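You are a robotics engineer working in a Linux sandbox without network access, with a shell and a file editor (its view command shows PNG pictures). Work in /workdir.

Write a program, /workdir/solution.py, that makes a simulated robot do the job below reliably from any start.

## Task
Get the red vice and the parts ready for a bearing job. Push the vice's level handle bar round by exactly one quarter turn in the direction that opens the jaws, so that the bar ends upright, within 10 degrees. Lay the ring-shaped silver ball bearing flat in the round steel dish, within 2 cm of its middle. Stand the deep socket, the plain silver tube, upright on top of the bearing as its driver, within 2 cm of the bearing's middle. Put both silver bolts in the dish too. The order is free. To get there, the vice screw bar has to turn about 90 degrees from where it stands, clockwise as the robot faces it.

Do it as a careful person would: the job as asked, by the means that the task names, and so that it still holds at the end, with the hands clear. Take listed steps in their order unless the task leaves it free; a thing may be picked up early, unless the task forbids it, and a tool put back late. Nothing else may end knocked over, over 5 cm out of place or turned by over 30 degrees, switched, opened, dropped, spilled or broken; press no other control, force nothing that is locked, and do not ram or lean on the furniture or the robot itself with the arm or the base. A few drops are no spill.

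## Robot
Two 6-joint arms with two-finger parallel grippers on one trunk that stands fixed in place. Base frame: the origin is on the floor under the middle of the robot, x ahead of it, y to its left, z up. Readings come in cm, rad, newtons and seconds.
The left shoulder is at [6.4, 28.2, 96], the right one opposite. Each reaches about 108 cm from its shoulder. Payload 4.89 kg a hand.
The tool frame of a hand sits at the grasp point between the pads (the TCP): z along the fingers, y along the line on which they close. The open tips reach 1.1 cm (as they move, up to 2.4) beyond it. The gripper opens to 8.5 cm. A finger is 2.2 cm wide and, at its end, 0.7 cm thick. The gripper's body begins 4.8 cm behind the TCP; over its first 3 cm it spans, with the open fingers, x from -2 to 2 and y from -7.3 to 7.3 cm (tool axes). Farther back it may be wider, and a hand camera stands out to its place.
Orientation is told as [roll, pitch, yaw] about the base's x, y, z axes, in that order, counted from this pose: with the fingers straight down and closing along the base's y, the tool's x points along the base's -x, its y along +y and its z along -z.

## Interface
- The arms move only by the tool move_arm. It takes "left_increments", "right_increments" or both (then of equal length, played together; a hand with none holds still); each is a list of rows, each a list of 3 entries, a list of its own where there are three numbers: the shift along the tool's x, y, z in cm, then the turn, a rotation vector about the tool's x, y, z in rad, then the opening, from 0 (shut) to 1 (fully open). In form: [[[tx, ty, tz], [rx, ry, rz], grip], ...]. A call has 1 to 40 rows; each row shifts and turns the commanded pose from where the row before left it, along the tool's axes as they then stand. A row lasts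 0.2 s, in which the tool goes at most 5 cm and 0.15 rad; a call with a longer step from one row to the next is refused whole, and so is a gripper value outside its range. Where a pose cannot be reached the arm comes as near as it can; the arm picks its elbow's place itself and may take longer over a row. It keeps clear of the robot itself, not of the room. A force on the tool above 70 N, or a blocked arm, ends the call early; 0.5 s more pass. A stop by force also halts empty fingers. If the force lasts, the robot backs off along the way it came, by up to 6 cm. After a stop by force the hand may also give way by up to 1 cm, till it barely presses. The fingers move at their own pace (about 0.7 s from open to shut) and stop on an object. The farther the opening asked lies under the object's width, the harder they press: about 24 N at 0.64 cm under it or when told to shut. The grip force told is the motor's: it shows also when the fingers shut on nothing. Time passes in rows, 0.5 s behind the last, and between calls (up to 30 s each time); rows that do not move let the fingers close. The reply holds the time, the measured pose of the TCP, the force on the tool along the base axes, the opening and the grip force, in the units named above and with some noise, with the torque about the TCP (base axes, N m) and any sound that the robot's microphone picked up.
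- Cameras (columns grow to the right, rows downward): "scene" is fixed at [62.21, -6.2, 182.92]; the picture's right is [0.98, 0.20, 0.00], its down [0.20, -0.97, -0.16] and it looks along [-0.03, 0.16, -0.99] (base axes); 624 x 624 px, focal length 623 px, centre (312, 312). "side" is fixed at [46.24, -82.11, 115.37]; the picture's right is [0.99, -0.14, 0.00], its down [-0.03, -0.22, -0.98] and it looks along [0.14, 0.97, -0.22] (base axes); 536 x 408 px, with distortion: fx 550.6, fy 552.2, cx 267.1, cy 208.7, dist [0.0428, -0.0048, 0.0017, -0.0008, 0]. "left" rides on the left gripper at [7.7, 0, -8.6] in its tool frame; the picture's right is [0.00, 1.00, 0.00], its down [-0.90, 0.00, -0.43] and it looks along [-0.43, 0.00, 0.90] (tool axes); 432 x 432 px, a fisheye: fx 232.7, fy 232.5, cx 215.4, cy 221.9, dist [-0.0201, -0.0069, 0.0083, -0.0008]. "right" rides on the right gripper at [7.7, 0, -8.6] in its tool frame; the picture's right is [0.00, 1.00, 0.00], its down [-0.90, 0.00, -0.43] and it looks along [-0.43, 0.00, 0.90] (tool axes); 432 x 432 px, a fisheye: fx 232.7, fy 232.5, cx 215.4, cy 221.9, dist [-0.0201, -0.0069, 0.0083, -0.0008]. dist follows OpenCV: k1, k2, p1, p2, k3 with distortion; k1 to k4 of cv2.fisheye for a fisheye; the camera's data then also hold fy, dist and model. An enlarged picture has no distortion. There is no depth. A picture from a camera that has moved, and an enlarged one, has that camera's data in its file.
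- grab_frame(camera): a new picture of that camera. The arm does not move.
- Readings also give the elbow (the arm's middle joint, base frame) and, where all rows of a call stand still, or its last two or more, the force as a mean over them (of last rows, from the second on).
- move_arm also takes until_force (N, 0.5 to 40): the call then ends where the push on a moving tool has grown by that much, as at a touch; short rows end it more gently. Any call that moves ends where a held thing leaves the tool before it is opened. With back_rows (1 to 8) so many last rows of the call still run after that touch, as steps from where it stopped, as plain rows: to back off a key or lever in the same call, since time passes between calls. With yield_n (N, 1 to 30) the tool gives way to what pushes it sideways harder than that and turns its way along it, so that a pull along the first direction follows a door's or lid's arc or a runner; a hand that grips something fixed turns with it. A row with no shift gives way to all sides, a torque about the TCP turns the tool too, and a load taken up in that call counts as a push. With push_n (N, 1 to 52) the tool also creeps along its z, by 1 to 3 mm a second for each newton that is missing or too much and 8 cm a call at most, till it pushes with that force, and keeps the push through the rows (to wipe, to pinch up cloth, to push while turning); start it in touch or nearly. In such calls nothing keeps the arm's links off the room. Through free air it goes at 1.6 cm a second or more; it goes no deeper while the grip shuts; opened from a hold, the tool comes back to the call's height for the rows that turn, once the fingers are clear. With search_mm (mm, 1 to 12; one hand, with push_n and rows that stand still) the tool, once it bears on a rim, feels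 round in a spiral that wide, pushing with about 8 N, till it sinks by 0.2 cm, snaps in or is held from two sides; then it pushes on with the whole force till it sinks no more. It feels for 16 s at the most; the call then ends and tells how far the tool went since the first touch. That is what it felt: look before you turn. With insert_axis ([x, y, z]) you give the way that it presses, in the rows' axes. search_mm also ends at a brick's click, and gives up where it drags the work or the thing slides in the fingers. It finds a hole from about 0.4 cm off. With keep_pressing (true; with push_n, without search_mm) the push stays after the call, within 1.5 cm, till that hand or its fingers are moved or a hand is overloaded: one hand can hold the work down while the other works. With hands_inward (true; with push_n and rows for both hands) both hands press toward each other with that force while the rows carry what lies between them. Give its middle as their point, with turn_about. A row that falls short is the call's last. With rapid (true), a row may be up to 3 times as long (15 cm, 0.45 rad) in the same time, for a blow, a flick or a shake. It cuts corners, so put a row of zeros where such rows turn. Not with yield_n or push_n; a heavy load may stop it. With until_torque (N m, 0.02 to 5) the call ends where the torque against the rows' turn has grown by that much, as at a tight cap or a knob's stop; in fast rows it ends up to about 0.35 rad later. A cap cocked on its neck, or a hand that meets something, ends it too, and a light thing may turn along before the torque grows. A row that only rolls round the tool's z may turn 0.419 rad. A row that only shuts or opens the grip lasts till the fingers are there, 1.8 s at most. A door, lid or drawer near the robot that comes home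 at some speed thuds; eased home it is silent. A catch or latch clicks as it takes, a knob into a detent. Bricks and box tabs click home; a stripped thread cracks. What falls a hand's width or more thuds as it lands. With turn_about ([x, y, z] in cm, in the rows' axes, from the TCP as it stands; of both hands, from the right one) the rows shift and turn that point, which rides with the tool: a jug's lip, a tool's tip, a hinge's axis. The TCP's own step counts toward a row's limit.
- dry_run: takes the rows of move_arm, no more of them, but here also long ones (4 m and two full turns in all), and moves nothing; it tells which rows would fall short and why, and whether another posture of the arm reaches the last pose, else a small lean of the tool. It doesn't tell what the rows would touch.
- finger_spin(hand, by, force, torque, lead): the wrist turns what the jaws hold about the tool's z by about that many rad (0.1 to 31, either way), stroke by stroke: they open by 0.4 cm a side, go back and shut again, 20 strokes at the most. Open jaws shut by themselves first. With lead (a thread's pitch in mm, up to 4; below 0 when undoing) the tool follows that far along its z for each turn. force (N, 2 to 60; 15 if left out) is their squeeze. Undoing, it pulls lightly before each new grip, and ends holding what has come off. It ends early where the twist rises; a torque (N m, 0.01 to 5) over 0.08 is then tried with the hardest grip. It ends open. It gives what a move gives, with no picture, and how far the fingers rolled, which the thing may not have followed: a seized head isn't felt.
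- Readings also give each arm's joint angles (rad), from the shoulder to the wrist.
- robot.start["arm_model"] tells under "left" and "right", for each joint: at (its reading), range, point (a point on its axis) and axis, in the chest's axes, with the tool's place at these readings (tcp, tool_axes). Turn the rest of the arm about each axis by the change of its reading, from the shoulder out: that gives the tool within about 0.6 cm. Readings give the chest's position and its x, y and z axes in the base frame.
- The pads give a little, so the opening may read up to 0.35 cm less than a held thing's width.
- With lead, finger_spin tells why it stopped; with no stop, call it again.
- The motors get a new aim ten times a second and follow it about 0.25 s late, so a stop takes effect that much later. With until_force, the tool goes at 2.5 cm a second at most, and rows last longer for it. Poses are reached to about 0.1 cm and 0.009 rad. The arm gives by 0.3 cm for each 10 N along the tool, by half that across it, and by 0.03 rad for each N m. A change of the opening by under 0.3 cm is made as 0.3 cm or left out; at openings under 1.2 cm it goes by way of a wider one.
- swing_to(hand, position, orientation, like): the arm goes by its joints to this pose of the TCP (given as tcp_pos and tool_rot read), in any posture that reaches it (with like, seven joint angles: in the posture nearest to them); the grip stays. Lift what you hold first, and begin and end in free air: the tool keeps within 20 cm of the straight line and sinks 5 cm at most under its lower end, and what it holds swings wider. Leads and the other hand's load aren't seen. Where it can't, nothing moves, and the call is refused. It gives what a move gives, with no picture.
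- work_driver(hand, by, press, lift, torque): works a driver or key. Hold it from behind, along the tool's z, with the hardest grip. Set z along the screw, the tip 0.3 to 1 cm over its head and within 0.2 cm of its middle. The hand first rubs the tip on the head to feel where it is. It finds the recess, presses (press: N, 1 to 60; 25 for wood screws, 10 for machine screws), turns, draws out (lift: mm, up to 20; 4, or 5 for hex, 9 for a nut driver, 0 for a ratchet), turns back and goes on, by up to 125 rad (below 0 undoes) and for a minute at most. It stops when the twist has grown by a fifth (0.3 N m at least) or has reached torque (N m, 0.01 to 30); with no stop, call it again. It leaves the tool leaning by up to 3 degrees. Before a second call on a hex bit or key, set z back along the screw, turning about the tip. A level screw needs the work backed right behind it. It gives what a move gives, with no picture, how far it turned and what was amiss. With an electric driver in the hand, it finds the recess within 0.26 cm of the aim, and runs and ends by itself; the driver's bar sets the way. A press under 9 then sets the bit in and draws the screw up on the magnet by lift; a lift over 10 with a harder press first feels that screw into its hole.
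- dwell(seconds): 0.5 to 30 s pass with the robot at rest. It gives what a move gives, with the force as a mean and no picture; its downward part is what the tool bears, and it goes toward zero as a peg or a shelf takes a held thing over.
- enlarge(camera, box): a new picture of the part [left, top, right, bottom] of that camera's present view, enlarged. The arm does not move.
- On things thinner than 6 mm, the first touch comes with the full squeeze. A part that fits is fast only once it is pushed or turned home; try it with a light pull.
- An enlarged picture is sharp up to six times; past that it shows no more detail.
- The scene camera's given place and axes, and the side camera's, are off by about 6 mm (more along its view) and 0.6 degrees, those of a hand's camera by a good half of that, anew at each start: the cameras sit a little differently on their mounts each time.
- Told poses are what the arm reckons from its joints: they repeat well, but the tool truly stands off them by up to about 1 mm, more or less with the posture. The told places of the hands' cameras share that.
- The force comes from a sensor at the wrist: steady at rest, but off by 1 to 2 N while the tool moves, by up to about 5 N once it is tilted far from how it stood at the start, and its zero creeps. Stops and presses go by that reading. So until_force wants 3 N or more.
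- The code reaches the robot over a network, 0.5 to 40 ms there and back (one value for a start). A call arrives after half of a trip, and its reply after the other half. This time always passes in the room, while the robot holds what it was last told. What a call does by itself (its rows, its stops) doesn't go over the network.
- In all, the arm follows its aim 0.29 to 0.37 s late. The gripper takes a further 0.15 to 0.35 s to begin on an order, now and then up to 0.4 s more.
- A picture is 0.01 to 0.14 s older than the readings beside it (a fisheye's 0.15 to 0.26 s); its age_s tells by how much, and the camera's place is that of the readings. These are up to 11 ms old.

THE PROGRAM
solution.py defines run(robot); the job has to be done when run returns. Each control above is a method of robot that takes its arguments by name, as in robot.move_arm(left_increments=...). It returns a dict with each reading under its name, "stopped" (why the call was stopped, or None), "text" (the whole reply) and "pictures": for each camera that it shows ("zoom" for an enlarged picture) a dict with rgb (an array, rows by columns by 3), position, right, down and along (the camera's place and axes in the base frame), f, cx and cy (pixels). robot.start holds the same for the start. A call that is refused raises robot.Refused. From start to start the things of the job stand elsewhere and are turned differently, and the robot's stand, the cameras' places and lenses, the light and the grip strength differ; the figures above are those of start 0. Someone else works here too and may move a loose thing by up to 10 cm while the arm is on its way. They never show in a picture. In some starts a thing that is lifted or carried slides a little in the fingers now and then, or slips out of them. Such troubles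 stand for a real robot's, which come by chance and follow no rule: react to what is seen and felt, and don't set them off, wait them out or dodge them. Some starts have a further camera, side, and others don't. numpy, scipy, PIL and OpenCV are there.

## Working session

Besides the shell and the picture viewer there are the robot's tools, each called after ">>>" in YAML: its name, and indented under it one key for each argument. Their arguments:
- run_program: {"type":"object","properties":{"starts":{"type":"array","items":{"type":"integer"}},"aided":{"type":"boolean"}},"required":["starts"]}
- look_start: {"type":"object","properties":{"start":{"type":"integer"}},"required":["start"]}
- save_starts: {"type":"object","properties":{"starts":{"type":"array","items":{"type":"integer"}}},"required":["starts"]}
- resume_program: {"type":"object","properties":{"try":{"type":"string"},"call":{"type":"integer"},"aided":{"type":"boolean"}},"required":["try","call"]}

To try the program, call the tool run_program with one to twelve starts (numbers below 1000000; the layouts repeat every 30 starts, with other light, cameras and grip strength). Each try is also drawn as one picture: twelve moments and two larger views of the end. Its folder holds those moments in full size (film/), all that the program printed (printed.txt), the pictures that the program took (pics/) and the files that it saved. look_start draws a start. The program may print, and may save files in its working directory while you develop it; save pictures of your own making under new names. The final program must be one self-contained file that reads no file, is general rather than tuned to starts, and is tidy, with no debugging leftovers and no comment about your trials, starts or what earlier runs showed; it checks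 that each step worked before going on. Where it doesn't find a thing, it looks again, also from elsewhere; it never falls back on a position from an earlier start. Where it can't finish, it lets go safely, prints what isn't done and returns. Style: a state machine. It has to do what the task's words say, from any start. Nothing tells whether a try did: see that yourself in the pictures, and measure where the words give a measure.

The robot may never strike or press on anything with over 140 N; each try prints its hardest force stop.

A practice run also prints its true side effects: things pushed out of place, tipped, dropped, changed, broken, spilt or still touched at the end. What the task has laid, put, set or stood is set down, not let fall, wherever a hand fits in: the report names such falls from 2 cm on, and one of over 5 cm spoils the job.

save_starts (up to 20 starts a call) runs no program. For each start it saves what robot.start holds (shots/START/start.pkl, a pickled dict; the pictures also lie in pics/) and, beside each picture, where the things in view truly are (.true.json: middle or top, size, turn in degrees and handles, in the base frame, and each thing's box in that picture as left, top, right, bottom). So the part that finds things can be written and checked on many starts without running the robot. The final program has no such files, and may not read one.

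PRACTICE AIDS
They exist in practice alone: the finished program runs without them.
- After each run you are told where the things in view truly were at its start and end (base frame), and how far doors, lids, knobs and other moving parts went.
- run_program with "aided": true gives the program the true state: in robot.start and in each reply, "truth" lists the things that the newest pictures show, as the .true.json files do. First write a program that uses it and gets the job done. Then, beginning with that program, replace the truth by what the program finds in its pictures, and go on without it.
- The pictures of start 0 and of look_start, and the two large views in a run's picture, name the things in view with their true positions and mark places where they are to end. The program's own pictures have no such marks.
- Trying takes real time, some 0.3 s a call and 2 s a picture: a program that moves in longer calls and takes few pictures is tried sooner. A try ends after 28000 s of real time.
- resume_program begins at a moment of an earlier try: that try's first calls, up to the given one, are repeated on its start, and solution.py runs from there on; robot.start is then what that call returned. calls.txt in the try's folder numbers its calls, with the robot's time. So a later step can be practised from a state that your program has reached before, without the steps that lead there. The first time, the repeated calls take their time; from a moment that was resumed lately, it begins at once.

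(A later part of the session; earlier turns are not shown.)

```bash
cd /workdir; cat src/50_eyes.py
```

```text
# ---------------------------------------------------------------------------------------------
# Finding things in pictures

LEAST_SCORE = {"bolt": 0.28, "bearing": 0.33, "socket": 0.45, "fallen": 0.38}  # of a match that may be the part
SURE_SCORE = {"bolt": 0.42, "bearing": 0.45, "socket": 0.62, "fallen": 1.0}  # of a match that ends the search for it
PARTS_AREA = (24, -16), (20, 28)  # where loose parts are sought first: middle from the vice, half sides
UPSET_IN_DISH = [("bearing", 0.3)] + [("socket", np.pi / 2 + lean) for lean in (0, 0.25, 0.5)]  # kind, its tilt


def direction_field(image, bright_only):
    """The direction in which the picture's lines run, its angle doubled so that opposite directions are
    alike: a vector of length 1 on a clear line, and 0 where there is none."""
    xx, yy, xy = (cv2.Sobel(image, -1, *order).reshape(*image.shape[:2], -1) for order in ((2, 0), (0, 2), (1, 1)))
    bend = np.minimum(xx + yy, 0) if bright_only else xx + yy
    direction = cv2.GaussianBlur(np.stack([(yy - xx) * bend, -2 * xy * bend], -1).sum(2), (0, 0), 1.3)
    strength = cv2.GaussianBlur((xx * xx + yy * yy + 2 * xy * xy).sum(2), (0, 0), 1.3)
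    return direction / (strength[..., None] + 0.1)


def search(view, guesses, half, count=1, fine=False, plane=np.eye(3)):
    """The best matches of a thing's features with the picture, within half (cm) of where the guesses put it.
    The guesses differ in how the thing is turned. It is moved along the first two axes of the plane."""
    features = [guess.features(view.position) for guess in guesses]
    centre, normal = guesses[0].centre, plane[2]
    origin = centre + normal * np.median((features[0][0][0][:, :3] - centre) @ normal)
    scale = 2 * int(np.clip(0.6 * view.sharpness(origin), 3, 10))
    cells = scale if fine else scale // 2

    def thrown(points):
        return (view.on_plane(points, origin, normal) - origin) @ plane[:2].T

    def kernel(group):
        places = thrown(group[:, :3])
        x, y = (thrown(group[:, :3] + 0.01 * group[:, 3:]) - places).T
        lengths = np.hypot(x, y) + 1e-9
        weights = np.zeros((2 * size + 1, 2 * size + 1, 2), np.float32)
        index = np.clip(np.round(places[:, ::-1] * cells).astype(int) + size, 0, 2 * size)
        np.add.at(weights, tuple(index.T), (np.array([x * x - y * y, 2 * x * y]) / lengths / lengths.sum()).T)
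        return weights

    reach = max(abs(thrown(group[:, :3])).max() for edges, _ in features for group in edges)
    size, half = int(min(reach, 15) * cells) + 1, int(np.ceil(half * cells))
    grid = grid_round(origin, (size + half) / cells, scale, plane)
    image = np.log(view.colours(grid, scale) + 15)
    sheen = 10 * cv2.GaussianBlur(image[..., 2], (0, 0), scale / 4)
    maps = [direction_field(image, False), direction_field(sheen, True)]
    maps = [lines * view.shows(grid)[..., None] for lines in maps]
    if not fine:
        maps = [cv2.pyrDown(lines) for lines in maps]
    scores = []
    for kinds in features:
        matches = [cv2.matchTemplate(lines, kernel(group), cv2.TM_CCORR)
                   for lines, groups in zip(maps, kinds) for group in groups]
        scores.append(np.maximum(matches, 0).prod(0) ** (1 / len(matches)))
    best, turn = np.max(scores, 0), np.argmax(scores, 0)
    peaks = np.argwhere(best == ndimage.maximum_filter(best, 2 * cells + 1))
    peaks = peaks[np.argsort(-best[tuple(peaks.T)])[:count]]
    return [replace(guesses[turn[row, column]], score=best[row, column],
                    centre=centre + np.array([column - half, row - half]) @ plane[:2] / cells) for row, column in peaks]


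def is_sure(part):
    return part.score > SURE_SCORE[part.looks]


def find_parts(view, guess, half, count=1, expected=False):
    """Parts like the guess that the view shows within half (cm) of it, the best first. They may be turned any way,
    unless the part is expected there as guessed: then a fainter match will do."""
    def turned(part, angles):
        return [part.turned(angle) for angle in np.radians(angles)] if part.axis[:2].any() else [part]

    if view is None:
        return []
    least = LEAST_SCORE[guess.looks] * (0.6 if expected else 1)
    rough = search(view, turned(guess, range(-20, 21, 10) if expected else range(0, 360, 10)), half, count)
    found = [search(view, turned(part, range(-6, 7, 3)), 0.6, fine=True)[0] for part in rough if part.score > least / 2]
    return sorted((part for part in found if part.score > least), key=lambda part: -part.score)


def with_mouth(view, socket):
    """The fallen socket with its axis to its open end, from whether the end towards the camera is dark."""
    near = socket.axis * np.sign(socket.axis @ (view.position - socket.centre))
    face = grid_round(socket.centre + SOCKET_LENGTH / 2 * near, 0.5, 10, np.array([np.cross(UP, near), UP]))
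    dark = np.median(view.colours(face, 10)) < 0.55 * np.median(view.colours(grid_round(socket.centre, 5, 4), 4))
    return replace(socket, axis=near if dark else -near, mouth_seen=True)


def colour_masks(view, marks):
    """Where a view shows wood, red paint and green paint, judged against its colour at marks on the bench."""
    image = np.log(cv2.GaussianBlur(view.rgb.astype(np.float32), (0, 0), 1) + 4)
    tint = image[..., :2] - image[..., 1:]
    columns, rows = np.round(view.pixels(marks[view.shows(marks)])).astype(int).T
    tint -= np.median(tint[rows, columns], 0)
    brown = (tint[..., 0] > -0.13) & (tint[..., 0] < 0.35) & (tint[..., 1] > -0.15)
    green = ndimage.binary_dilation(ndimage.binary_opening(tint[..., 0] < -0.25), iterations=2)
    return {"wood": ndimage.binary_opening(brown, np.ones((3, 3))), "red": tint[..., 0] > 0.5,
            "green": ndimage.binary_fill_holes(green)}


def painted_vice(view, bench):
    """The vice, roughly, by its red body and the bare faces of its jaws; its bar is not on the far side."""
    scale = 2
    grid, patch = grid_round(np.array([60, 0, bench]), (50, 90), scale), grid_round(np.zeros(3), 13, scale)
    red, margin, best = colour_masks(view, grid)["red"], len(patch) // 2, []
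    maps = [view.shows(grid + height * UP, red == painted).astype(np.float32) for *_, height, painted in VICE_PAINT]
    for heading in np.radians(np.arange(-100, 101, 5)):
        vice = Vice(BAR_HEIGHT * UP - 7 * level(heading), heading)
        along, left, _ = vice.local(patch)
        bands = [np.float32((along > near) & (along < far) & (abs(left) < 7)) for near, far, *_ in VICE_PAINT]
        scores = np.prod([cv2.matchTemplate(shown, band / band.sum(), cv2.TM_CCORR)
                          for shown, band in zip(maps, bands)], 0)
        place = grid[margin:, margin:][np.unravel_index(scores.argmax(), scores.shape)]
        best.append(replace(vice, centre=place + vice.centre, score=scores.max()))
    return max(best, key=lambda vice: vice.score)


def map_clutter(world, views, marks):
    """Whatever else stands on the bench, from wide views (the scene camera's first) and the marks in its grain."""
    axes = world.vice.axes
    corner = ((marks @ axes.T).min(0) + [-3, 1, 0]) @ axes
    cells = corner + np.moveaxis(np.indices((80, 105, int(GRINDER_HEIGHT) + 2)), 0, -1) @ axes
    height = cells[..., 2] - world.bench
    views = [(view, colour_masks(view, marks)) for view in views if view.shows(marks).sum() > 20]
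    wood, green = (np.array([2 * view.shows(cells, masks[colour]) - 1 * view.shows(cells) for view, masks in views])
                   for colour in ("wood", "green"))  # 1 where a view shows that colour, -1 where another
    known = (world.vice.distance(cells) < 2) | (apart(cells, world.dish) < DISH_RADIUS + 1.5)
    accounted_for = (KDTree(marks).query(cells[:, :, 0])[0] < 3.5) | known[:, :, 0]
    # A small thing is where no grain was seen, and hides the wood from most views.
    low = (height < CLUTTER_HEIGHTS[1]) & ((wood < 0).sum(0) > np.maximum(1, 3 * (wood > 0).sum(0)))
    low &= (wood[0, ..., :1] <= 0) | (wood[..., :1].sum(0) <= 0)  # not where its foot is seen bare
    grinder = (height < GRINDER_HEIGHT) & (green > 0).any(0) & (green >= 0).all(0)
    solid = (low | grinder) & ~known & (ndimage.distance_transform_edt(accounted_for) < 4.5)[..., None]
    solid = ndimage.binary_opening(solid, np.ones((2, 4, 3)))
    labels, _ = ndimage.label(solid)
    solid &= (np.bincount(labels.ravel())[labels] > 80) & np.isin(labels, labels[height < CLUTTER_HEIGHTS[0]])
    solid |= solid.any(2, keepdims=True) & (height < CLUTTER_HEIGHTS[0])
    solid = np.maximum.accumulate(solid[..., ::-1], 2)[..., ::-1]
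    # Any wide thing, other than the largest green one, may carry something tall.
    labels, _ = ndimage.label((grinder & solid)[..., :int(CLUTTER_HEIGHTS[0])].any(2))
    low_and_wide = labels == 1 + np.bincount(labels.ravel(), minlength=2)[1:].argmax()
    doubtful = ndimage.maximum_filter(solid.any(2), 13) & ~ndimage.maximum_filter(low_and_wide, 17) & ~accounted_for
    bulky = ndimage.maximum_filter(ndimage.minimum_filter(doubtful, 21, mode="constant"), 25)
    solid = np.pad(solid, [(0, 0), (0, 0), (0, int(TALLEST) + 1 - solid.shape[2])])
    solid[bulky, int(CLUTTER_HEIGHTS[1]):] = True
    return Clutter(corner, axes, ndimage.distance_transform_edt(~solid) - 0.5)


class Eyes:
    """The cameras, and the search for the things of the job."""
    TILE = 8.5  # half the side of a square of the bench that one enlarged picture covers
    FARTHEST = 108  # ahead of the robot that an arm can still pick things up

    def __init__(self, robot, arms, world):
        self.robot, self.arms, self.world = robot, {arm.name: arm for arm in arms}, world
        self.fixes = dict.fromkeys(Calibration.CAMERAS, np.zeros(6))
        self.blind = {"scene": None} | {name: self.gripper_mask(name) for name in self.arms}
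        self.mistakes = []  # parts that a closer look did not bear out

    def start_pose(self, name):
        return np.r_[self.robot.start[name + "_tcp_pos"], self.robot.start[name + "_tool_rot"]]

    def gripper_mask(self, name):
        """The pixels of a hand's camera that its open gripper covers."""
        view, pose, shape = View(self.robot.start["pictures"][name]), self.start_pose(name), gripper_shape(FULL_OPENING)
        mask = np.zeros(view.usable.shape, np.uint8)
        for point, radius in zip(pose[:3] + shape[:, :3] @ axes_of(pose).T, shape[:, 3]):
            if view.shows(point):
                pixel = np.round(view.pixels(point)).astype(int).tolist()
                cv2.circle(mask, pixel, int((radius + 0.6) * view.sharpness(point)), 1, -1)
        return mask > 0

    def view_of(self, camera, picture):
        """The view in one of the camera's whole pictures."""
        return View(picture, self.fixes[camera], self.blind[camera])

    def grab(self, camera):
        return self.robot.grab_frame(camera=camera)["pictures"][camera]

    def outlook(self, camera):
        """The camera's place and axes as they are now, without a new picture."""
        picture = dict(self.robot.start["pictures"][camera])
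        if camera in self.arms:
            then, now = self.start_pose(camera), self.arms[camera].pose
            turn = axes_of(now) @ axes_of(then).T
            picture["position"] = now[:3] + turn @ (picture["position"] - then[:3])
            picture |= {axis: turn @ picture[axis] for axis in ("right", "down", "along")}
        return self.view_of(camera, picture)

    def zoom(self, camera, centre, radius, normal=UP):
        """An enlarged view of a disc, or None if the camera doesn't see it."""
        view = self.outlook(camera)
        pixels = view.pixels(ring(centre, normal, radius)[:, :3])
        pixels = np.clip(pixels[pixels[:, 0] > -1e4], 0, view.usable.shape[::-1]).astype(int)
        if not len(pixels) or np.ptp(pixels, axis=0).min() < 20:
            return None
        box = [*pixels.min(0).tolist(), *pixels.max(0).tolist()]
        return View(self.robot.enlarge(camera=camera, box=box)["pictures"]["zoom"], self.fixes[camera])

    def faces(self, camera, point):
        """Whether the camera looks down on a point steeply enough to make out things there."""
        view = self.outlook(camera)
        return unit(view.position - point)[2] > 0.65 and view.shows(grid_round(point, 5, 0.4)).mean() > 0.3

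    def find_vice(self, camera):
        """The vice by its paint and then, more exactly, by its level bar; or None."""
        vice = painted_vice(self.view_of(camera, self.grab(camera)), self.world.bench)
        view = self.zoom(camera, vice.centre, 12) if vice.score > 0.35 else None
        if view is None:
            return None
        for turns, half, fine in ((np.arange(-9, 10, 3), 2.5, False), (np.arange(-2, 3), 0.5, True)):
            guesses = [replace(vice, heading=vice.heading + turn) for turn in np.radians(turns)]
            vice = search(view, guesses, half, fine=fine)[0]
        return vice if vice.score > 0.3 else None

    def bar_seen(self, camera):
        """The vice with its bar at the angle that a camera in front of it shows, or None."""
        vice = self.world.vice
        plane = vice.axes[[1, 2, 0]]
        view = self.zoom(camera, vice.centre, 9.5, plane[2])
        if view is None:
            return None
        guesses = [replace(vice, angle=angle) for angle in np.radians(np.arange(-30, 150, 4))]
        vice = search(view, guesses, 1.5, plane=plane)[0]
        guesses = [replace(vice, angle=vice.angle + turn) for turn in np.radians(np.arange(-3, 4))]
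        vice = search(view, guesses, 0.5, fine=True, plane=plane)[0]
        return vice if vice.score > 0.25 else None

    def dish_near(self, view, place, half, least):
        if view is None:
            return None
        dish = search(view, [Dish(np.r_[place[:2], self.world.bench])], half)[0]
        dish = search(view, [dish], 0.6, fine=True)[0]
        return dish.centre if dish.score > least else None

    def dish_candidates(self, camera):
        """Places worth a closer look for the dish: where it was last, then rings in a whole picture."""
        if self.world.dish is not None:
            yield self.world.dish
        view = self.view_of(camera, self.grab(camera))
        low, high = self.world.outline.min(0), self.world.outline.max(0)
        guess = Dish(np.r_[(low + high) / 2, self.world.bench], rim_only=True)
        yield from (dish.centre for dish in search(view, [guess], (high - low).max() / 2, 5))

    def find_dish(self, camera):
        for place in self.dish_candidates(camera):
            dish = self.dish_near(self.zoom(camera, place + 2 * UP, 10.5), place, 2, 0.4)
            if dish is not None:
                return dish
        return None

    def tiles(self):
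        """The middles of squares that cover the bench as far as the arms reach, from the vice's right outwards."""
        world = self.world
        low, high = world.outline.min(0) - 2, np.minimum(world.outline.max(0) + 2, [self.FARTHEST, np.inf])
        counts = np.ceil((high - low) / (2 * self.TILE)).astype(int)
        spans = [np.linspace(a + self.TILE, b - self.TILE, count) for a, b, count in zip(low, high, counts)]
        tiles = [tile for tile in combinations(*spans, [world.bench]).T if world.inside_edge(tile) > -self.TILE
                 and any(apart(tile, arm.base) < self.FARTHEST for arm in self.arms.values())]
        return sorted(tiles, key=lambda tile: apart(tile, world.vice.point(*PARTS_AREA[0])))

    def hidden_by(self, arm, pose):
        """The share of the area for loose parts that the arm, at this pose, hides from the scene camera."""
        vice, view = self.world.vice, self.outlook("scene")
        area = grid_round(vice.point(*PARTS_AREA[0]), PARTS_AREA[1], 0.3, vice.axes).reshape(-1, 1, 3)
        balls = np.r_[arm.posture(pose[None])[1][0], pose[:3] + np.outer([0, 7, 14], UP)]
        rays = (area - view.position) / np.linalg.norm(area - view.position, axis=-1, keepdims=True)
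        return (np.linalg.norm(np.cross(rays, balls - view.position), axis=-1) < 8).any(1).mean()

    def find_missing(self, camera, known):
        """Add missing parts to the world: from the dish, from where they were known and from all over the bench.
        A faint match, or an upset part, counts only if nothing better turns up."""
        world, taken, matches = self.world, [], []
        looks = [(world.ground(world.dish), DISH_FLOOR_RADIUS - 0.5)]
        looks += [(world.ground(part.centre), 5) for part in known if not world.in_dish(part.centre)]
        looks += [(tile, self.TILE + 0.5) for tile in self.tiles()]
        for place, half in looks:
            if world.missing() and self.faces(camera, place):
                view = self.zoom(camera, place + UP, 1.3 * half + 3)
                taken.append((view, place, half))
                for kind, axis in (("bearing", UP), ("socket", UP), ("bolt", level(0))):
                    matches += self.matches(view, Part.resting(kind, place, axis), half)
                    self.adopt([(part, seen_in) for part, seen_in in matches if is_sure(part)])
        for view, place, half in taken:
            for kind, tilt in UPSET_IN_DISH if place[2] > world.bench else [("socket", np.pi / 2)]:
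                axis = np.array([np.sin(tilt), 0, np.cos(tilt)])
                matches += self.matches(view, Part.resting(kind, place, axis), half)
        expected = [(part, view) for part, view in matches if any(part.same_as(other) for other in known)]
        self.adopt(expected)
        # From straight above, the socket on the bearing looks like its inner ring: the next camera has to tell.
        unclear = {part.kind for part, _ in expected if part.kind == "socket" and is_sure(part)}
        self.adopt([(part, view) for part, view in matches if part.kind not in unclear])

    def matches(self, view, guess, half):
        """Matches (part, view) within half (cm) of the guess, if a part of its kind is missing."""
        world = self.world
        in_dish = guess.centre[2] - guess.rest_height > world.bench + DISH_FLOOR_HEIGHT / 2
        found = find_parts(view, guess, half, 4) if guess.kind in world.missing() else []
        return [(part, view) for part in found if world.in_dish(part.centre) == in_dish]

    def adopt(self, matches):
        """Take the best believable matches for the missing parts."""
        world = self.world
        for part, view in sorted(matches, key=lambda match: -match[0].score):
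            if part.kind in world.missing() and self.believable(part, view):
                standing_in_dish = part.kind == "socket" and not part.lying and world.in_dish(part.centre)
                world.parts.append(self.on_bearing(part, view) if standing_in_dish else part)

    def believable(self, part, view):
        """Whether a match is on the bench, and not another thing's edges."""
        world = self.world
        if world.inside_edge(part.centre) < -8 or world.vice.distance(part.centre) < 0:
            return False
        if any(part.same_as(other) for other in self.mistakes):
            return False
        lower_end = part.centre + SOCKET_LENGTH / 2 * part.axis
        if part.fallen and world.in_dish(part.centre) and apart(lower_end, world.dish) > DISH_FLOOR_RADIUS - 0.3:
            return False
        if not is_sure(part):
            sight = part.centre + np.outer(np.arange(25), unit(view.position - part.centre))
            if world.vice.distance(sight).min() < 0.5 or world.clutter.distance(sight).min() < 2:
                return False
        if part.kind == "socket" and not part.lying:  # the bearing's inner ring looks like its top
            top = part.centre + SOCKET_LENGTH / 2 * UP
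            return all(apart(view.on_plane(top, other.centre + BEARING_HEIGHT / 2 * UP), other.centre) > 0.8
                       for other in world.of_kind("bearing"))
        for other in world.parts:
            if other.lying and part.lying and abs(other.axis @ part.axis) > 0.9 and other.distance(part.centre) < 0.2:
                return False
        return all(apart(other.centre, part.centre) > 1 for other in world.parts)

    def on_bearing(self, socket, view):
        """A socket seen standing in the dish, put on top of the bearing if that is under it."""
        world, top = self.world, socket.centre + SOCKET_LENGTH / 2 * UP
        raised = replace(socket, centre=view.on_plane(top, top + BEARING_HEIGHT * UP) - SOCKET_LENGTH / 2 * UP)
        if "bearing" in world.missing():
            guess = replace(Part.resting("bearing", world.ground(raised.centre)), covered=True)
            world.parts += find_parts(view, guess, 1.8)
        bearing = world.first("bearing")
        return raised if bearing and apart(bearing.centre, raised.centre) < BEARING_RADIUS + 0.3 else socket
```

```bash
cd /workdir; cat src/60_job.py
```

```text
# ---------------------------------------------------------------------------------------------
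# The job

WORK_AREA = (30, -11), (30, 42)  # where the cameras look for the bench's grain: middle from the vice, half sides
# Poses of the left hand over that area, mirrored for the right: along the screw, left of the middle, up, pitch, yaw.
LOOKOUTS = [(11, 26, 34, -0.4, 0), (23, 14, 32, -0.2, -1.4), (21, 12, 32, -0.5, 1.4), (15, 42, 37, -0.4, 0)]
BAR_LEVER, BAR_PITCH = 6.0, np.radians(-65)  # the shut fingers push this far from the hub, leaning so
MOST_MOVES, MOST_LOOKS = 30, 30  # of parts, and with a further camera for a missing part


class Job:
    """The state machine. Each state is a method that returns the next state, or None at the end."""

    def __init__(self, robot):
        self.robot, self.world = robot, World()
        link = Link(robot)
        self.arms = [Arm(link, "left"), Arm(link, "right")]
        self.eyes, self.planner = Eyes(robot, self.arms, self.world), Planner(self.world, self.arms)
        self.calibration, self.shots, self.marks = None, [], None
        self.bench_felt = self.bar_upright = self.holding = False
        self.move, self.misses, self.tries = None, [], Counter()
        self.placed = set()  # kinds of part that were set down in the dish: what fell into it may lean on something
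        self.before_slip = None  # the other parts as they lay when one slipped, until the next is taken

    def run(self):
        state = self.locate
        while state:
            try:
                state = state()
            except Exception as error:  # a refused call or anything unforeseen: still let go safely and report
                print(f"Stopped in state {state.__name__}: {error!r}")
                state = self.finish if self.may_try("error", 1) else None

    def may_try(self, step, times):
        self.tries[step] += 1
        return self.tries[step] <= times

    # Moving about

    def go(self, arm, goal, load=None):
        """Take the hand to a pose by a clear way. Returns why it didn't get there, or None."""
        way = self.planner.route(arm, arm.pose, goal, round(arm.width, 1), load)
        return "no way" if way is None else arm.move(*way, step=4.0 if load is None else 2.5)

    def go_over(self, arm, goal):
        """Take the hand to a high pose by way of a point above everything, which needs no map of the bench."""
        raised = arm.pose
        raised[2] = max(raised[2], self.world.bench + GRINDER_HEIGHT + 5)
        via = (raised + goal) / 2
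        via[2] = arm.park[2]
        return arm.move(raised, via, goal)

    def park(self):
        """Take both hands up and out of the scene camera's way."""
        for arm in self.arms:
            if not arm.parked and (self.world.clutter is None or self.go(arm, arm.park)):
                self.go_over(arm, arm.park)

    def lookouts(self, arm):
        """The arm's own lookouts, drawn within its reach, and those of the other arm that are near it."""
        vice, poses = self.world.vice, []
        for side, (along, left, height, pitch, yaw) in product((arm.side, -arm.side), LOOKOUTS):
            point = vice.point(along, WORK_AREA[0][1] + side * left, height)
            out, ahead = apart(point, arm.base), heading_of(point - arm.base)
            if side == arm.side or out < 67:
                place = arm.base + np.clip(out, 45, 77) * level(ahead)
                turn = np.clip(vice.heading + side * yaw - ahead, -1.9, 1.9)
                poses.append(np.r_[place[:2], point[2], 0, pitch, ahead + turn])
        return [pose for pose in poses if pose[0] > 25 and arm.posture(pose[None])[0][0]]

    def viewpoints(self):
        """The names of cameras that stand ready to look at the bench: the scene's, then each hand's at its lookouts."""
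        self.park()
        yield "scene"
        for arm in self.arms:
            arm.open_to(FULL_OPENING)
            for pose in self.lookouts(arm):
                if not (self.go_over(arm, pose) if arm.parked else arm.move(pose)):
                    yield arm.name
            self.park()

    # States: getting to know the bench

    def locate(self):
        """Find the vice, if need be from other places, and choose where the hands wait."""
        self.world.vice = next(filter(None, map(self.eyes.find_vice, ("scene", "left", "right"))), None)
        if self.world.vice is None:
            if not self.may_try("locate", 3):
                return self.finish
            for arm in self.arms:
                arm.park = arm.overhead(0.4 * (self.tries["locate"] - 2))
            self.park()
            return self.locate
        for arm in self.arms:
            arm.park = min((arm.overhead(swing, out) for swing, out in product((0, 0.35, 0.7), (44, 34))),
                           key=lambda pose: self.eyes.hidden_by(arm, pose) + 0.001 * apart(pose, arm.overhead()))
        return self.calibrate

    def calibrate(self):
        """Look at the bench with every camera and bring the cameras into agreement."""
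        self.shots = [(camera, self.eyes.grab(camera)) for camera in self.viewpoints()]
        vice, ((along, left), half) = self.world.vice, WORK_AREA
        zooms = [self.eyes.zoom("scene", vice.point(along + x, left + y), 15) for x in (-14, 10) for y in (-24, 0, 24)]
        shots = self.shots[1:] + [("scene", view.picture) for view in zooms if view]
        self.calibration = Calibration(shots, vice.point(along, left), half, vice.axes)
        if self.calibration.pairs and self.adopt_calibration(None):
            return self.map_bench
        return self.calibrate if self.may_try("calibrate", 2) else self.finish

    def adopt_calibration(self, height):
        self.marks = self.calibration.solve(height)
        if len(self.marks) < 200:
            return False
        self.eyes.fixes = {camera: self.calibration.fix(camera) for camera in Calibration.CAMERAS}
        self.world.bench = self.calibration.height
        self.world.extend_outline(self.marks)
        return True

    def map_bench(self):
        """Find the vice and the dish with the calibrated cameras, and map whatever else stands on the bench."""
        world = self.world
        vice, world.dish = self.first_found(self.eyes.find_vice), self.first_found(self.eyes.find_dish)
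        if vice is None or world.dish is None:
            return self.calibrate if self.may_try("calibrate", 2) else self.finish
        world.vice = vice
        if world.clutter is None:
            world.clutter = map_clutter(world, [self.eyes.view_of(*shot) for shot in self.shots], self.marks)
        return self.turn_bar if self.bench_felt else self.survey

    def first_found(self, look):
        return next((found for found in map(look, self.viewpoints()) if found is not None), None)

    def feel_bench(self):
        """Touch a free place of the bench lightly: that tells its height better than the pictures do."""
        arm = self.planner.dish_arm()
        places, _ = self.planner.free_places([arm], 12, self.marks.mean(0))
        poses = np.c_[places + tip_reach(0) * UP, np.zeros((len(places), 2)), heading_of(places - arm.base)]
        costs = self.planner.costs(arm, poses, 0)
        if not np.isfinite(costs).any() or not self.may_try("feel", 3):
            return self.finish
        pose = poses[np.argmin(costs + 0.1 * np.arange(len(poses)))]
        arm.open_to(0)
        touched = not self.go(arm, moved(pose, HOVER * UP)) and self.lower(arm, pose, 1.5, 1.5)
        height = arm.pose[2] - tip_reach(0)
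        arm.move(moved(arm.pose, HOVER * UP))
        if not touched or abs(height - self.world.bench) > 1.0 or not self.adopt_calibration(height):
            self.planner.failures.append(pose)
            return self.survey
        self.bench_felt = True
        return self.map_bench

    def lower(self, arm, pose, above, below):
        """Go down, slowly from a little above the pose to a little below it. Returns whether the tool met something."""
        stopped = (arm.move(moved(pose, above * UP), step=0.5, touch=5)
                   or arm.move(moved(pose, -below * UP), step=0.1, touch=4))
        return stopped is not None and "force" in stopped

    # States: the vice

    def bar_pose(self, angle, push, back=0.0, off=0.0):
        """The shut fingers against the bar's right or lower half, to push it clockwise (1) or back (-1)."""
        vice = self.world.vice
        pose = np.array([0, 0, 0, 0, BAR_PITCH, vice.heading])
        point = vice.bar_point(angle, -BAR_LEVER, push * (BAR_RADIUS + 1.2 + off))
        return moved(pose, point + axes_of(pose)[:, 2] * (1.4 - tip_reach(0) - back))

    def turn_bar(self):
        """Look at the bar from the front, and push it round by what it lacks of upright."""
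        vice = self.world.vice
        arm = min(self.arms, key=lambda arm: abs(wrapped(heading_of(vice.centre - arm.base) - vice.heading)))
        shift = 2 * (self.tries["bar"] % 3 - 1) * (self.tries["bar"] > 1)
        lookout = np.r_[vice.point(-10, shift, BAR_HEIGHT + 9), 0, -0.9, vice.heading]
        if np.linalg.norm(arm.pose[:3] - lookout[:3]) > 25:
            self.park()
            self.go(arm, moved(lookout, 10 * UP))
        arm.move(lookout)
        arm.open_to(FULL_OPENING)
        seen = self.eyes.bar_seen(arm.name)
        self.bar_upright = seen is not None and abs(seen.angle - np.pi / 2) < np.radians(4.5)
        if self.bar_upright or not self.may_try("bar", 5):
            arm.move(moved(lookout, 10 * UP))
            return self.survey
        if seen is not None:
            start, end, push = seen.angle, np.pi / 2, np.sign(np.pi / 2 - seen.angle)
            arm.open_to(0)
            stopped = (arm.move(self.bar_pose(start, push, 4, 2))
                       or arm.move(self.bar_pose(start, push, 0, 1.5), step=0.5, touch=10))
            if not stopped:
                arm.move(*[self.bar_pose(angle, push) for angle in np.linspace(start, end, 13)], step=0.5, touch=35)
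                reached = np.clip(self.finger_angle(arm, push), min(start, end), max(start, end))
                arm.move(self.bar_pose(reached, push, 0, 1.5), step=1)
            arm.move(moved(arm.pose, -4 * axes_of(arm.pose)[:, 2]), step=2)
        return self.turn_bar

    def finger_angle(self, arm, push):
        """The angle of the bar that the fingers would touch where they are."""
        angles = np.radians(np.arange(-30, 150))
        return min(angles, key=lambda angle: np.linalg.norm(self.bar_pose(angle, push)[:3] - arm.pose[:3]))

    # States: the parts

    def survey(self):
        """Find the dish and every part afresh, with more cameras as long as something is missing."""
        world = self.world
        self.park()
        known, world.parts, dish = world.parts, [], None
        for camera in self.viewpoints():
            dish = self.eyes.find_dish(camera) if dish is None else dish
            if dish is not None:
                world.dish = dish
                world.extend_outline(ring(dish, UP, DISH_FLOOR_RADIUS))
                self.eyes.find_missing(camera, known)
                if not world.missing() or not self.may_try("look", MOST_LOOKS):
                    break
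        if dish is None:
            return self.survey if self.may_try("dish", 1) else self.finish
        return self.choose if self.bench_felt else self.feel_bench

    def bearing_laid(self):
        world, bearing = self.world, self.world.first("bearing")
        return ("bearing" in self.placed and bearing is not None and apart(bearing.centre, world.dish) < 1.5
                and all(bolt.distance(bearing.centre) > BEARING_RADIUS - 0.5 for bolt in world.of_kind("bolt")))

    def socket_stood(self):
        socket = self.world.first("socket")
        return ("socket" in self.placed and self.bearing_laid() and socket is not None and not socket.lying
                and apart(socket.centre, self.world.first("bearing").centre) < 1.3)

    def waiting(self):
        """The bolts and the bearing, as far as they aren't in their places. A bolt must leave the bearing room."""
        world, laid = self.world, self.bearing_laid()
        middle = world.ground(world.dish) + BEARING_HEIGHT / 2 * UP
        bolts = [bolt for bolt in world.of_kind("bolt")
                 if not world.in_dish(bolt.centre) or (not laid and bolt.distance(middle) < BEARING_RADIUS + 0.1)]
        return bolts if laid else bolts + world.of_kind("bearing")

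    def dropped_in(self):
        """A bolt that has just slipped into the dish. It is set down anew if that can be done."""
        if self.before_slip is None:
            return []
        return [bolt for bolt in self.world.of_kind("bolt") if self.world.in_dish(bolt.centre)
                and not any(map(bolt.same_as, self.before_slip)) and self.misses_at(bolt) < 2]

    def moves(self):
        """The moves that would get the job on, the most useful first; None for each that can't be made."""
        world, planner, waiting = self.world, self.planner, self.waiting()
        sockets = [] if self.socket_stood() else world.of_kind("socket")
        strays = [socket for socket in sockets if world.in_dish(socket.centre) and (waiting or socket.fallen)]
        yield from (planner.plan(bolt, True) for bolt in self.dropped_in())
        for parts, to_dish in ((strays, False), (waiting, True), (sockets * self.bearing_laid(), True)):
            yield from (planner.plan(other, False) for part in parts for other in self.crowding_parts(part))
            yield from (planner.plan(part, to_dish) for part in parts)
            for part in parts:
                yield from self.clearing_moves(part, to_dish)

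    def crowding_parts(self, part):
        """The parts on the bench close beside this one, if it has been missed more often than they."""
        return [other for other in self.world.parts if other.distance(part.surface()).min() < 2
                and not self.world.in_dish(other.centre) and self.misses_at(other) < self.misses_at(part)]

    def clearing_moves(self, part, to_dish):
        """Moves onto the bench of the parts that are in this one's way."""
        needed = self.world.of_kind("bearing") if part.kind == "socket" and to_dish else []
        others = [other for other in self.world.parts if other not in [part, *needed]]
        others.sort(key=lambda other: apart(other.centre, part.centre))
        for in_the_way in [[other] for other in others] + [others]:
            if self.planner.without(*in_the_way).plan(part, to_dish) and self.may_try("clear", 8):
                yield from (self.planner.plan(other, False) for other in in_the_way)

    def undone(self):
        """What the latest look at the bench doesn't show done."""
        world = self.world
        checks = {"the vice's bar upright": self.bar_upright,
                  "both bolts in the dish": sum(world.in_dish(bolt.centre) for bolt in world.of_kind("bolt")) == 2,
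                  "the bearing in the middle of the dish": self.bearing_laid(),
                  "the socket upright on the bearing": self.socket_stood()}
        return [name for name, done in checks.items() if not done]

    def choose(self):
        """Pick the next move. If there is none though work remains, doubt the faint matches and look again."""
        world = self.world
        self.move = next(filter(None, self.moves()), None)
        if self.move:
            return self.approach if self.may_try("move", MOST_MOVES) else self.finish
        if self.undone() and self.may_try("doubt", 2):
            self.eyes.mistakes += [part for part in world.parts if not (is_sure(part) or world.in_dish(part.centre))]
            return self.survey
        return self.finish

    def askew(self, part):
        """Whether it is a socket fallen in the dish: that may lie on the other parts, higher than it seems."""
        return part.fallen and self.world.in_dish(part.centre)

    def approach(self):
        """Bring the open fingers above the part and correct the grasp by a close look."""
        move, arm, part = self.move, self.move.arm, self.move.part
        if not all(other.parked for other in self.arms if other is not arm):
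            self.park()
        arm.open_to(move.opening)
        if self.go(arm, moved(move.grasp, HOVER * UP)):
            self.planner.failures.append(move.grasp)
            return self.survey
        if self.askew(part):  # a slanting look would mislead
            return self.grasp
        view = self.eyes.zoom(arm.name, part.centre, 6.5)
        seen = next(iter(find_parts(view, part, 2, expected=True)), None)
        if seen is None:  # trust the survey only if it has shown the part here again since a look failed
            return self.grasp if self.misses_at(part) else self.missed()
        turn = wrapped(heading_of(seen.axis) - heading_of(part.axis)) if part.lying else 0.0
        wrong_end = False
        if move.style is Style.STAND_UP and not part.mouth_seen:
            seen = with_mouth(view, seen)
            wrong_end = seen.axis @ level(move.grasp[5]) > 0
        self.world.parts[self.world.parts.index(part)] = seen
        if apart(seen.centre, part.centre) > 1.0 or abs(turn) > 0.2 or (wrong_end and self.may_try("mouth", 8)):
            return self.choose
        move.part = seen
        move.grasp = np.r_[seen.centre + Rotation.from_euler("z", turn).apply(move.grasp[:3] - part.centre),
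                           move.grasp[3:] + [0, 0, turn]]
        move.hold = replace(move.hold, part=Hold.taken(seen, move.grasp, move.style).part)
        return self.grasp

    def grasp(self):
        """Go down round the part, shut the fingers and lift it."""
        move, arm = self.move, self.move.arm
        arm.move(moved(move.grasp, HOVER * UP))
        arm.move(move.grasp, step=0.5, touch=6)
        if arm.pose[2] < move.grasp[2] + (1.3 if self.askew(move.part) else 0.35):
            arm.open_to(0)
            if abs(arm.width - move.hold.width) < 0.4:
                self.placed.discard(move.part.kind)
                self.world.parts.remove(move.part)
                self.holding, self.before_slip = True, None
                arm.move(move.hold.lifted(move.grasp), step=1)
                return self.carry
            arm.open_to(move.opening)
        arm.move(moved(arm.pose, HOVER * UP), step=1.5)
        return self.missed()

    def misses_at(self, part):
        return sum(part.same_as(other) for other in self.misses)

    def missed(self):
        """The part wasn't where it had been seen. If that keeps happening at one place, the match there is false."""
        part = self.move.part
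        self.planner.failures.append(self.move.grasp)
        self.misses.append(part)
        if self.misses_at(part) > 3:
            self.eyes.mistakes.append(part)
        return self.survey

    def still_held(self):
        self.holding = self.holding and self.move.arm.width > self.move.hold.width - 0.45
        return self.holding

    def carry(self):
        """Carry the part low to above its place."""
        move = self.move
        stopped = self.still_held() and self.go(move.arm, move.hold.lifted(move.place), move.hold.load())
        if stopped:
            self.robot.dwell(seconds=1.0)
            move.arm.open_to(0)
        if not self.still_held():
            return self.recover
        if stopped:
            self.planner.failures.append(move.place)
            return self.replan
        return self.aim if move.to_dish else self.set_down

    def aim(self):
        """From above the dish, look where it and the bearing are now, and correct the set-down."""
        move, world = self.move, self.world
        view = self.eyes.zoom(move.arm.name, world.dish + 2 * UP, 9)
        dish = self.eyes.dish_near(view, world.dish, 1.5, 0.18)
        if dish is None:
            dish = self.eyes.dish_near(self.eyes.zoom(move.arm.name, world.dish + 2 * UP, 18), world.dish, 11, 0.25)
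        if dish is None:
            move.to_dish = False
            return self.replan
        shift = dish - world.dish
        for part in world.parts:
            if world.in_dish(part.centre):
                part.centre = part.centre + shift
        world.dish = dish
        if np.linalg.norm(shift) > 1.5:
            return self.replan
        if move.part.kind == "socket":
            bearing = world.first("bearing")
            seen = next(iter(find_parts(view, bearing, 1.0, expected=True)), bearing)
            shift = shift + seen.centre - bearing.centre
            bearing.centre = seen.centre
        move.place = moved(move.place, shift)
        return self.set_down

    def replan(self):
        """Find another place for the held part, on the bench if it doesn't work out in the dish."""
        move = self.move
        move.replans += 1
        move.to_dish = move.to_dish and move.replans <= 2
        if move.replans > 6:
            return self.finish
        move.place, _ = self.planner.set_down(move.arm, move.hold, move.to_dish, move.arm.pose)
        return self.replan if move.place is None else self.carry

    def set_down(self):
        """Lower the part till it touches, and let go if it does so at the right height."""
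        move, arm = self.move, self.move.arm
        arm.move(np.r_[move.place[:2], arm.pose[2], move.place[3:]])
        touched = self.lower(arm, move.place, 1.2 + 0.8 * move.hold.slack, 0.9 if move.to_dish else 2.0)
        if not touched:
            arm.open_to(0)
        if not self.still_held():
            return self.recover
        if not touched or arm.pose[2] > move.place[2] + max(1.6, move.hold.slack):
            self.planner.failures.append(move.place)
            arm.move(move.hold.lifted(move.place), step=1)
            move.to_dish = False
            return self.replan
        self.release()
        if move.to_dish:
            self.placed.add(move.part.kind)
        return self.survey

    def release(self):
        move, arm = self.move, self.move.arm
        self.world.parts.append(move.hold.part_at(arm.pose))
        arm.open_to(move.hold.width + RELEASE_PLAY)
        self.holding = False
        arm.move(moved(arm.pose, HOVER * UP), step=1)

    def recover(self):
        """The part has slipped out: get clear of it, and look for it under the hand first."""
        arm, self.before_slip = self.move.arm, list(self.world.parts)
        self.world.parts.append(self.move.hold.part_at(arm.pose))
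        arm.move(moved(arm.pose, HOVER * UP), step=1.5)
        return self.survey

    def finish(self):
        """Put down whatever is still held, clear the hands and tell what isn't done."""
        if self.holding:
            self.move.arm.move(moved(self.move.arm.pose, -30 * UP), step=0.3, touch=4)
            self.release()
        self.park()
        undone = self.undone()
        print("Not done: " + "; ".join(undone) + "." if undone else "The job is done.")
        return None


def run(robot):
    Job(robot).run()
```

```bash
cd /workdir; cat dev/t57.py; echo ------; cat dev/t56.py; echo -----; cat dev/trace.py; echo ----; cat dev/ed.py; echo ---; cat dev/brief.py; cat dev/inj_drop.py; ls runs
```

```text
import sys; sys.path.insert(0,'dev')
from t55 import *
R+=pickle.load(open('/tmp/boltsR24.pkl','rb'))
M=np.maximum
def var(S):
    th,he,s1,s2,l1,l2,r1,r2,ta,t1,t2=S
    F1,F2=gm(l1,r1),gm(l2,r2); F=gm((l1+l2)/2,(r1+r2)/2)
    return dict(old=gm(th,he,s1,s2),th=gm(t1,t2,he,he),floor=gm(th,he,M(s1,.15),M(s2,.15)),
      either=M(gm(th,he,s1,s2),.8*gm(t1,t2,he,he)),
      any3=M(M(gm(th,he,s1,s2),.8*gm(t1,t2,he,he)),.7*gm(he,he,s1,s2,F,F)),
      fl=gm(M(th,.5*F),he,s1,s2), thf=gm(M(th,.5*F),he,M(s1,.5*t1),M(s2,.5*t2)),
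      tail=gm(M(th,.5*F),he,M(s1,.5*t1),M(s2,.5*t2),M(ta,.1)))
evaluate(var,R)
for r in R[-6:]: print(r['i'],{k:round(float(v),2) for k,v in r['s'].items()})
------
import sys; sys.path.insert(0,'dev')
from t54 import *
out=[]
for n,px in ((113,(168,288)),(267,(608-440,288)),(267,(733-440,255)),(96,(1118-880,268)),(152,(1565-1320,272)),(197,(221,680-440))):
    f=glob.glob('runs/022_start24/pics/%03d_*.png'%n)[0]; p=json.load(open(f[:-4]+'.json')); p['rgb']=np.array(Image.open(f).convert('RGB'))
    v=View(p); h,w=v.rgb.shape[:2]; ind=n in(113,267)
    ray=v.axes[2]+v.axes[0]*(px[0]/440*w-p['cx'])/p['f']+v.axes[1]*(px[1]/440*h-p['cy'])/p['f']
    c=v.on_plane(v.position+ray,(82.25 if ind else 80.85)*UP); hs=np.radians(np.arange(0,360,5))
    S,hh,cells=allscores(v,[Part('bolt',c,level(a)) for a in hs],1.2,False); sc=variants(np.moveaxis(S,1,0))['sum3']
    t,r,cc=np.unravel_index(sc.argmax(),sc.shape); pos=c+np.array([cc-hh,r-hh,0])/cells
    F,_,_=allscores(v,[Part('bolt',pos,level(hs[t]+a)) for a in np.radians([-6,-3,0,3,6])],.6,True); F=np.moveaxis(F,1,0).reshape(11,-1)
    V=variants(F); k=V['sum3'].argmax()
    print(n,np.round(pos,1),dict(zip(NAMES,np.round(F[:,k].astype(float),2).tolist())),{a:round(float(b.max()),2) for a,b in V.items()})
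    out.append(dict(run='s24',i=n,name='survey_scene' if ind else 'approach_x',dish=ind,lab=len(out),pos=pos,h=hs[t],F=F))
pickle.dump(out,open('/tmp/boltsR24.pkl','wb'))
-----


# ---- development tracing ----
import pickle, time, traceback
_LOG=open('log.txt','w'); _PICS=[]; _T0=time.process_time(); _STATE=['']
def _p(*a): _LOG.write(' '.join(map(str,a))+'\n'); _LOG.flush()
def _r(x): return np.round(np.array(x,float),2).tolist()
def _d(p):
    if p is None: return 'None'
    if isinstance(p,Part): return '%s%s h%d s%.2f'%(p.kind+'~'*int(p.lying and p.kind=='socket'),_r(p.centre),np.degrees(heading_of(p.axis)),p.score)
    if isinstance(p,Vice): return 'vice%s h%.1f a%.1f s%.2f'%(_r(p.centre),np.degrees(p.heading),np.degrees(p.angle),p.score)
    if isinstance(p,Dish): return 'dish%s s%.2f'%(_r(p.centre),p.score)
    return str(p)
def _truth(tr): return ' '.join('%s%s y%d t%d'%(t['name'][-6:],t['centre'],t['yaw'],t['tilt']) for t in tr or [] if t['name'] in('bolt','deep socket','ball bearing race','steel parts dish'))
class _Robot:
    def __init__(s,r): s.r=r; s.start=r.start; s.Refused=r.Refused; s.job=None; s.truth=None
    def __getattr__(s,name):
        def call(**kw):
            out=getattr(s.r,name)(**kw)
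            if name in('grab_frame','enlarge'):
                s.truth=out.get('truth')
                _PICS.append(dict(name=_STATE[0]+'_'+kw['camera'],cam=kw['camera'],pic=list(out['pictures'].values())[0],truth=s.truth,fix=s.job.eyes.fixes[kw['camera']],read={k:v for k,v in s.job.arms[0].link.reading.items() if k not in('pictures','truth','text','arm_model')}))
            if name=='move_arm' and 'out of reach' in out['text']: _p('    REACH',[l for l in out['text'].split('\n') if 'out of reach' in l][0][:200])
            if 'leant' in out['text']: _p('    LEANT',[l for l in out['text'].split('\n') if 'leant' in l][0][:200])
            return out
        return call
_move=Arm.move
def _mv(self,*goals,**kw):
    st=_move(self,*goals,**kw)
    if st: _p('    stop',self.name,st.replace('the force on the tool changed by as much as was asked','TOUCH')[:70],'err',_r(self.pose-goals[-1])[:3],'w',self.width,'F',_r(self.link.reading[self.name+'_force']))
    return st
Arm.move=_mv
_search=search
def search(view,guesses,half,count=1,fine=False,plane=np.eye(3)):
    f=_search(view,guesses,half,count,fine,plane)
    if fine or f[0].score>.15 and not isinstance(f[0],Part): _p('      pic%d'%(len(_PICS)-1),'fine' if fine else 'rough',_d(f[0]))
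    return f
def _wrap(name):
    f=getattr(Job,name)
    def g(self):
        _STATE[0]=name
        try: nxt=f(self)
        except Exception: _p('    EXC',traceback.format_exc()); raise
        w=self.world; x=''
        if name=='calibrate' or name=='feel_bench': x='bench %.2f marks %d'%(w.bench,len(self.marks))
        if name=='locate': x=_d(w.vice)+' parks %s'%[_r(a.park) for a in self.arms]
        if name=='map_bench': x=_d(w.vice)+' dish %s'%_r(w.dish)
        if name=='survey': x='dish%s '%_r(w.dish[:2])+' '.join(map(_d,w.parts))
        if name in('choose','replan') and self.move: m=self.move; x='%s %s %s %s open %.1f -> %s cost %.1f'%(m.arm.name,_d(m.part),'DISH' if m.to_dish else 'bench',_r(m.grasp),m.opening,_r(m.place) if m.place is not None else None,m.cost)
        if name in('approach','aim'): x=_d(self.move.part)+' | truth '+_truth(self.robot.truth)
        if name=='grasp': x='w %.2f'%self.move.arm.width
        _p('%s>%s'%(name,getattr(nxt,'__name__',None)),'[%d cpu %d]'%(self.arms[0].link.reading['time_s'],time.process_time()-_T0),x)
        return nxt
    g.__name__=name; setattr(Job,name,g)
#INJECT
for _n in 'locate calibrate map_bench feel_bench turn_bar survey choose approach grasp carry aim replan set_down recover finish'.split(): _wrap(_n)
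def run(robot):
    r=_Robot(robot); j=r.job=Job(r)
    try: j.run()
    finally:
        pickle.dump(_PICS,open('pics.pkl','wb')); w=j.world
        pickle.dump(dict(marks=j.marks,shots=j.shots,fixes=j.eyes.fixes,bench=w.bench,vice=w.vice and (w.vice.centre,w.vice.heading),dish=w.dish,clutter=w.clutter and (w.clutter.corner,w.clutter.axes,w.clutter.distances.astype(np.float32))),open('world.pkl','wb'))
----
def sub(f,a,b):
    import glob
    f=glob.glob('src/%s_*.py'%f)[0]
    s=open(f).read(); assert s.count(a)==1,(f,a,s.count(a)); open(f,'w').write(s.replace(a,b))
def between(f,a,b,new):
    import glob
    f=glob.glob('src/%s_*.py'%f)[0]
    s=open(f).read(); i=s.index(a); j=s.index(b,i) if b else len(s); open(f,'w').write(s[:i]+new+s[j:])
---
import sys,glob,re
for d in sorted(glob.glob('runs/'+sys.argv[1])):
    L=[l.rstrip() for l in open(d+'/log.txt') if not l.startswith(('      pic','      true'))]
    out=[]
    for l in L:
        if l.startswith('    stop'):
            if 'TOUCH' in l: out.append('T%s'%re.search(r'err \[.*?, .*?, (.*?)\]',l).group(1))
            else: out.append('<'+('slip' if 'held thing' in l else l[9:90])+'>')
        elif l.startswith('    '): out.append('<'+l[4:60]+'>')
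        else:
            st,nx=l.split()[0].split('>'); w=l.split()
            if st in('choose','replan') and nx in('approach','carry'): out.append('| %s%s %s %s %s'%('RE'*(st=='replan'),w[4][0],re.match(r'[a-z~]+',w[5]).group(),'DISH' if 'DISH' in l else 'bench',w[-1]))
            elif st in('calibrate','feel_bench'): out.append('%s(%s)'%(st[:4],w[5]))
            elif (st,nx) in(('approach','survey'),('approach','choose'),('grasp','survey'),('carry','replan'),('aim','replan'),('set_down','replan'),('set_down','recover'),('choose','finish'),('choose','survey'),('replan','finish'),('turn_bar','turn_bar'),('survey','survey')) or st=='finish': out.append(st+'>'+nx+(' '.join(w[1:4]) if st=='finish' else ''))
            elif st=='survey' and l.count(' s0.')!=4: out.append('MISSING')
    print(d[5:],' '.join(out)); print('   ',open(d+'/printed.txt').read().strip()[-300:])
_KINDS=['socket']; _RANGE=(1.5,9.5)
_carry=Job.carry
def _drop(self):
    m=self.move
    if not hasattr(self,'inj'):
        rng=np.random.default_rng(int(self.robot.start['pictures']['scene']['rgb'][::9,::9].sum())+_SEED)
        k=_KINDS[rng.integers(len(_KINDS))]; self.inj=[k,rng.integers(WANTED[k]),rng.uniform(*_RANGE)]; _p('    INJ',self.inj)
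    if m.to_dish and m.part.kind==self.inj[0] and self.still_held():
        self.inj[1]-=1
        if self.inj[1]==-1:
            way=path(self.planner.route(m.arm,m.arm.pose,m.hold.lifted(m.place),round(m.arm.width,1),m.hold.load()),.5)
            d=np.array([apart(m.hold.part_at(p).centre,self.world.dish) for p in way]); i=np.argmax(d<=max(self.inj[2],d.min()))
            if m.arm.move(*way[i%4:i+1:4],step=2.5) is None:
                _p('    DROP',_r(m.hold.part_at(m.arm.pose).centre)); m.arm.open_to(m.hold.width+1); m.arm.open_to(0)
    return _carry(self)
Job.carry=_drop
_survey=Job.survey
def _sv(self):
    n=_survey(self); _p('      true',_truth(self.robot.truth)); return n
Job.survey=_sv
_SEED=0
002_start0
003_start0
004_start2
004_start5
005_start10
005_start11
005_start15
005_start18
005_start19
005_start44
005_start6
005_start7
006_start0
007_start0
008_start0
008_start1
008_start2
008_start3
008_start4
008_start5
008_start6
008_start7
008_start8
008_start9
009_start11
009_start6
010_start30
010_start31
010_start32
010_start33
010_start34
010_start35
010_start36
010_start37
010_start38
010_start39
011_start11
011_start15
011_start18
011_start19
011_start31
011_start6
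012_start10
012_start12
012_start13
012_start14
012_start15
012_start16
012_start17
012_start31
013_start10
013_start15
013_start17
013_start40
013_start45
013_start70
014_start35
014_start36
014_start45
014_start47
014_start61
014_start75
015_start60
015_start62
015_start63
015_start64
015_start67
015_start68
015_start69
015_start72
016_start60
016_start63
016_start64
016_start65
016_start68
016_start69
016_start72
016_start73
017_start63
018_start63
019_start63
019_start64
019_start66
019_start70
019_start71
019_start74
019_start76
019_start77
019_start78
019_start79
020_start100
020_start101
020_start90
020_start91
020_start92
020_start93
020_start94
020_start95
020_start96
020_start97
020_start98
020_start99
021_start100
021_start102
021_start103
021_start104
021_start105
021_start106
021_start107
021_start108
021_start109
021_start99
022_start20
022_start21
022_start22
022_start23
022_start24
022_start25
022_start26
022_start27
022_start28
022_start29
023_start28
025_start52
025_start53
```

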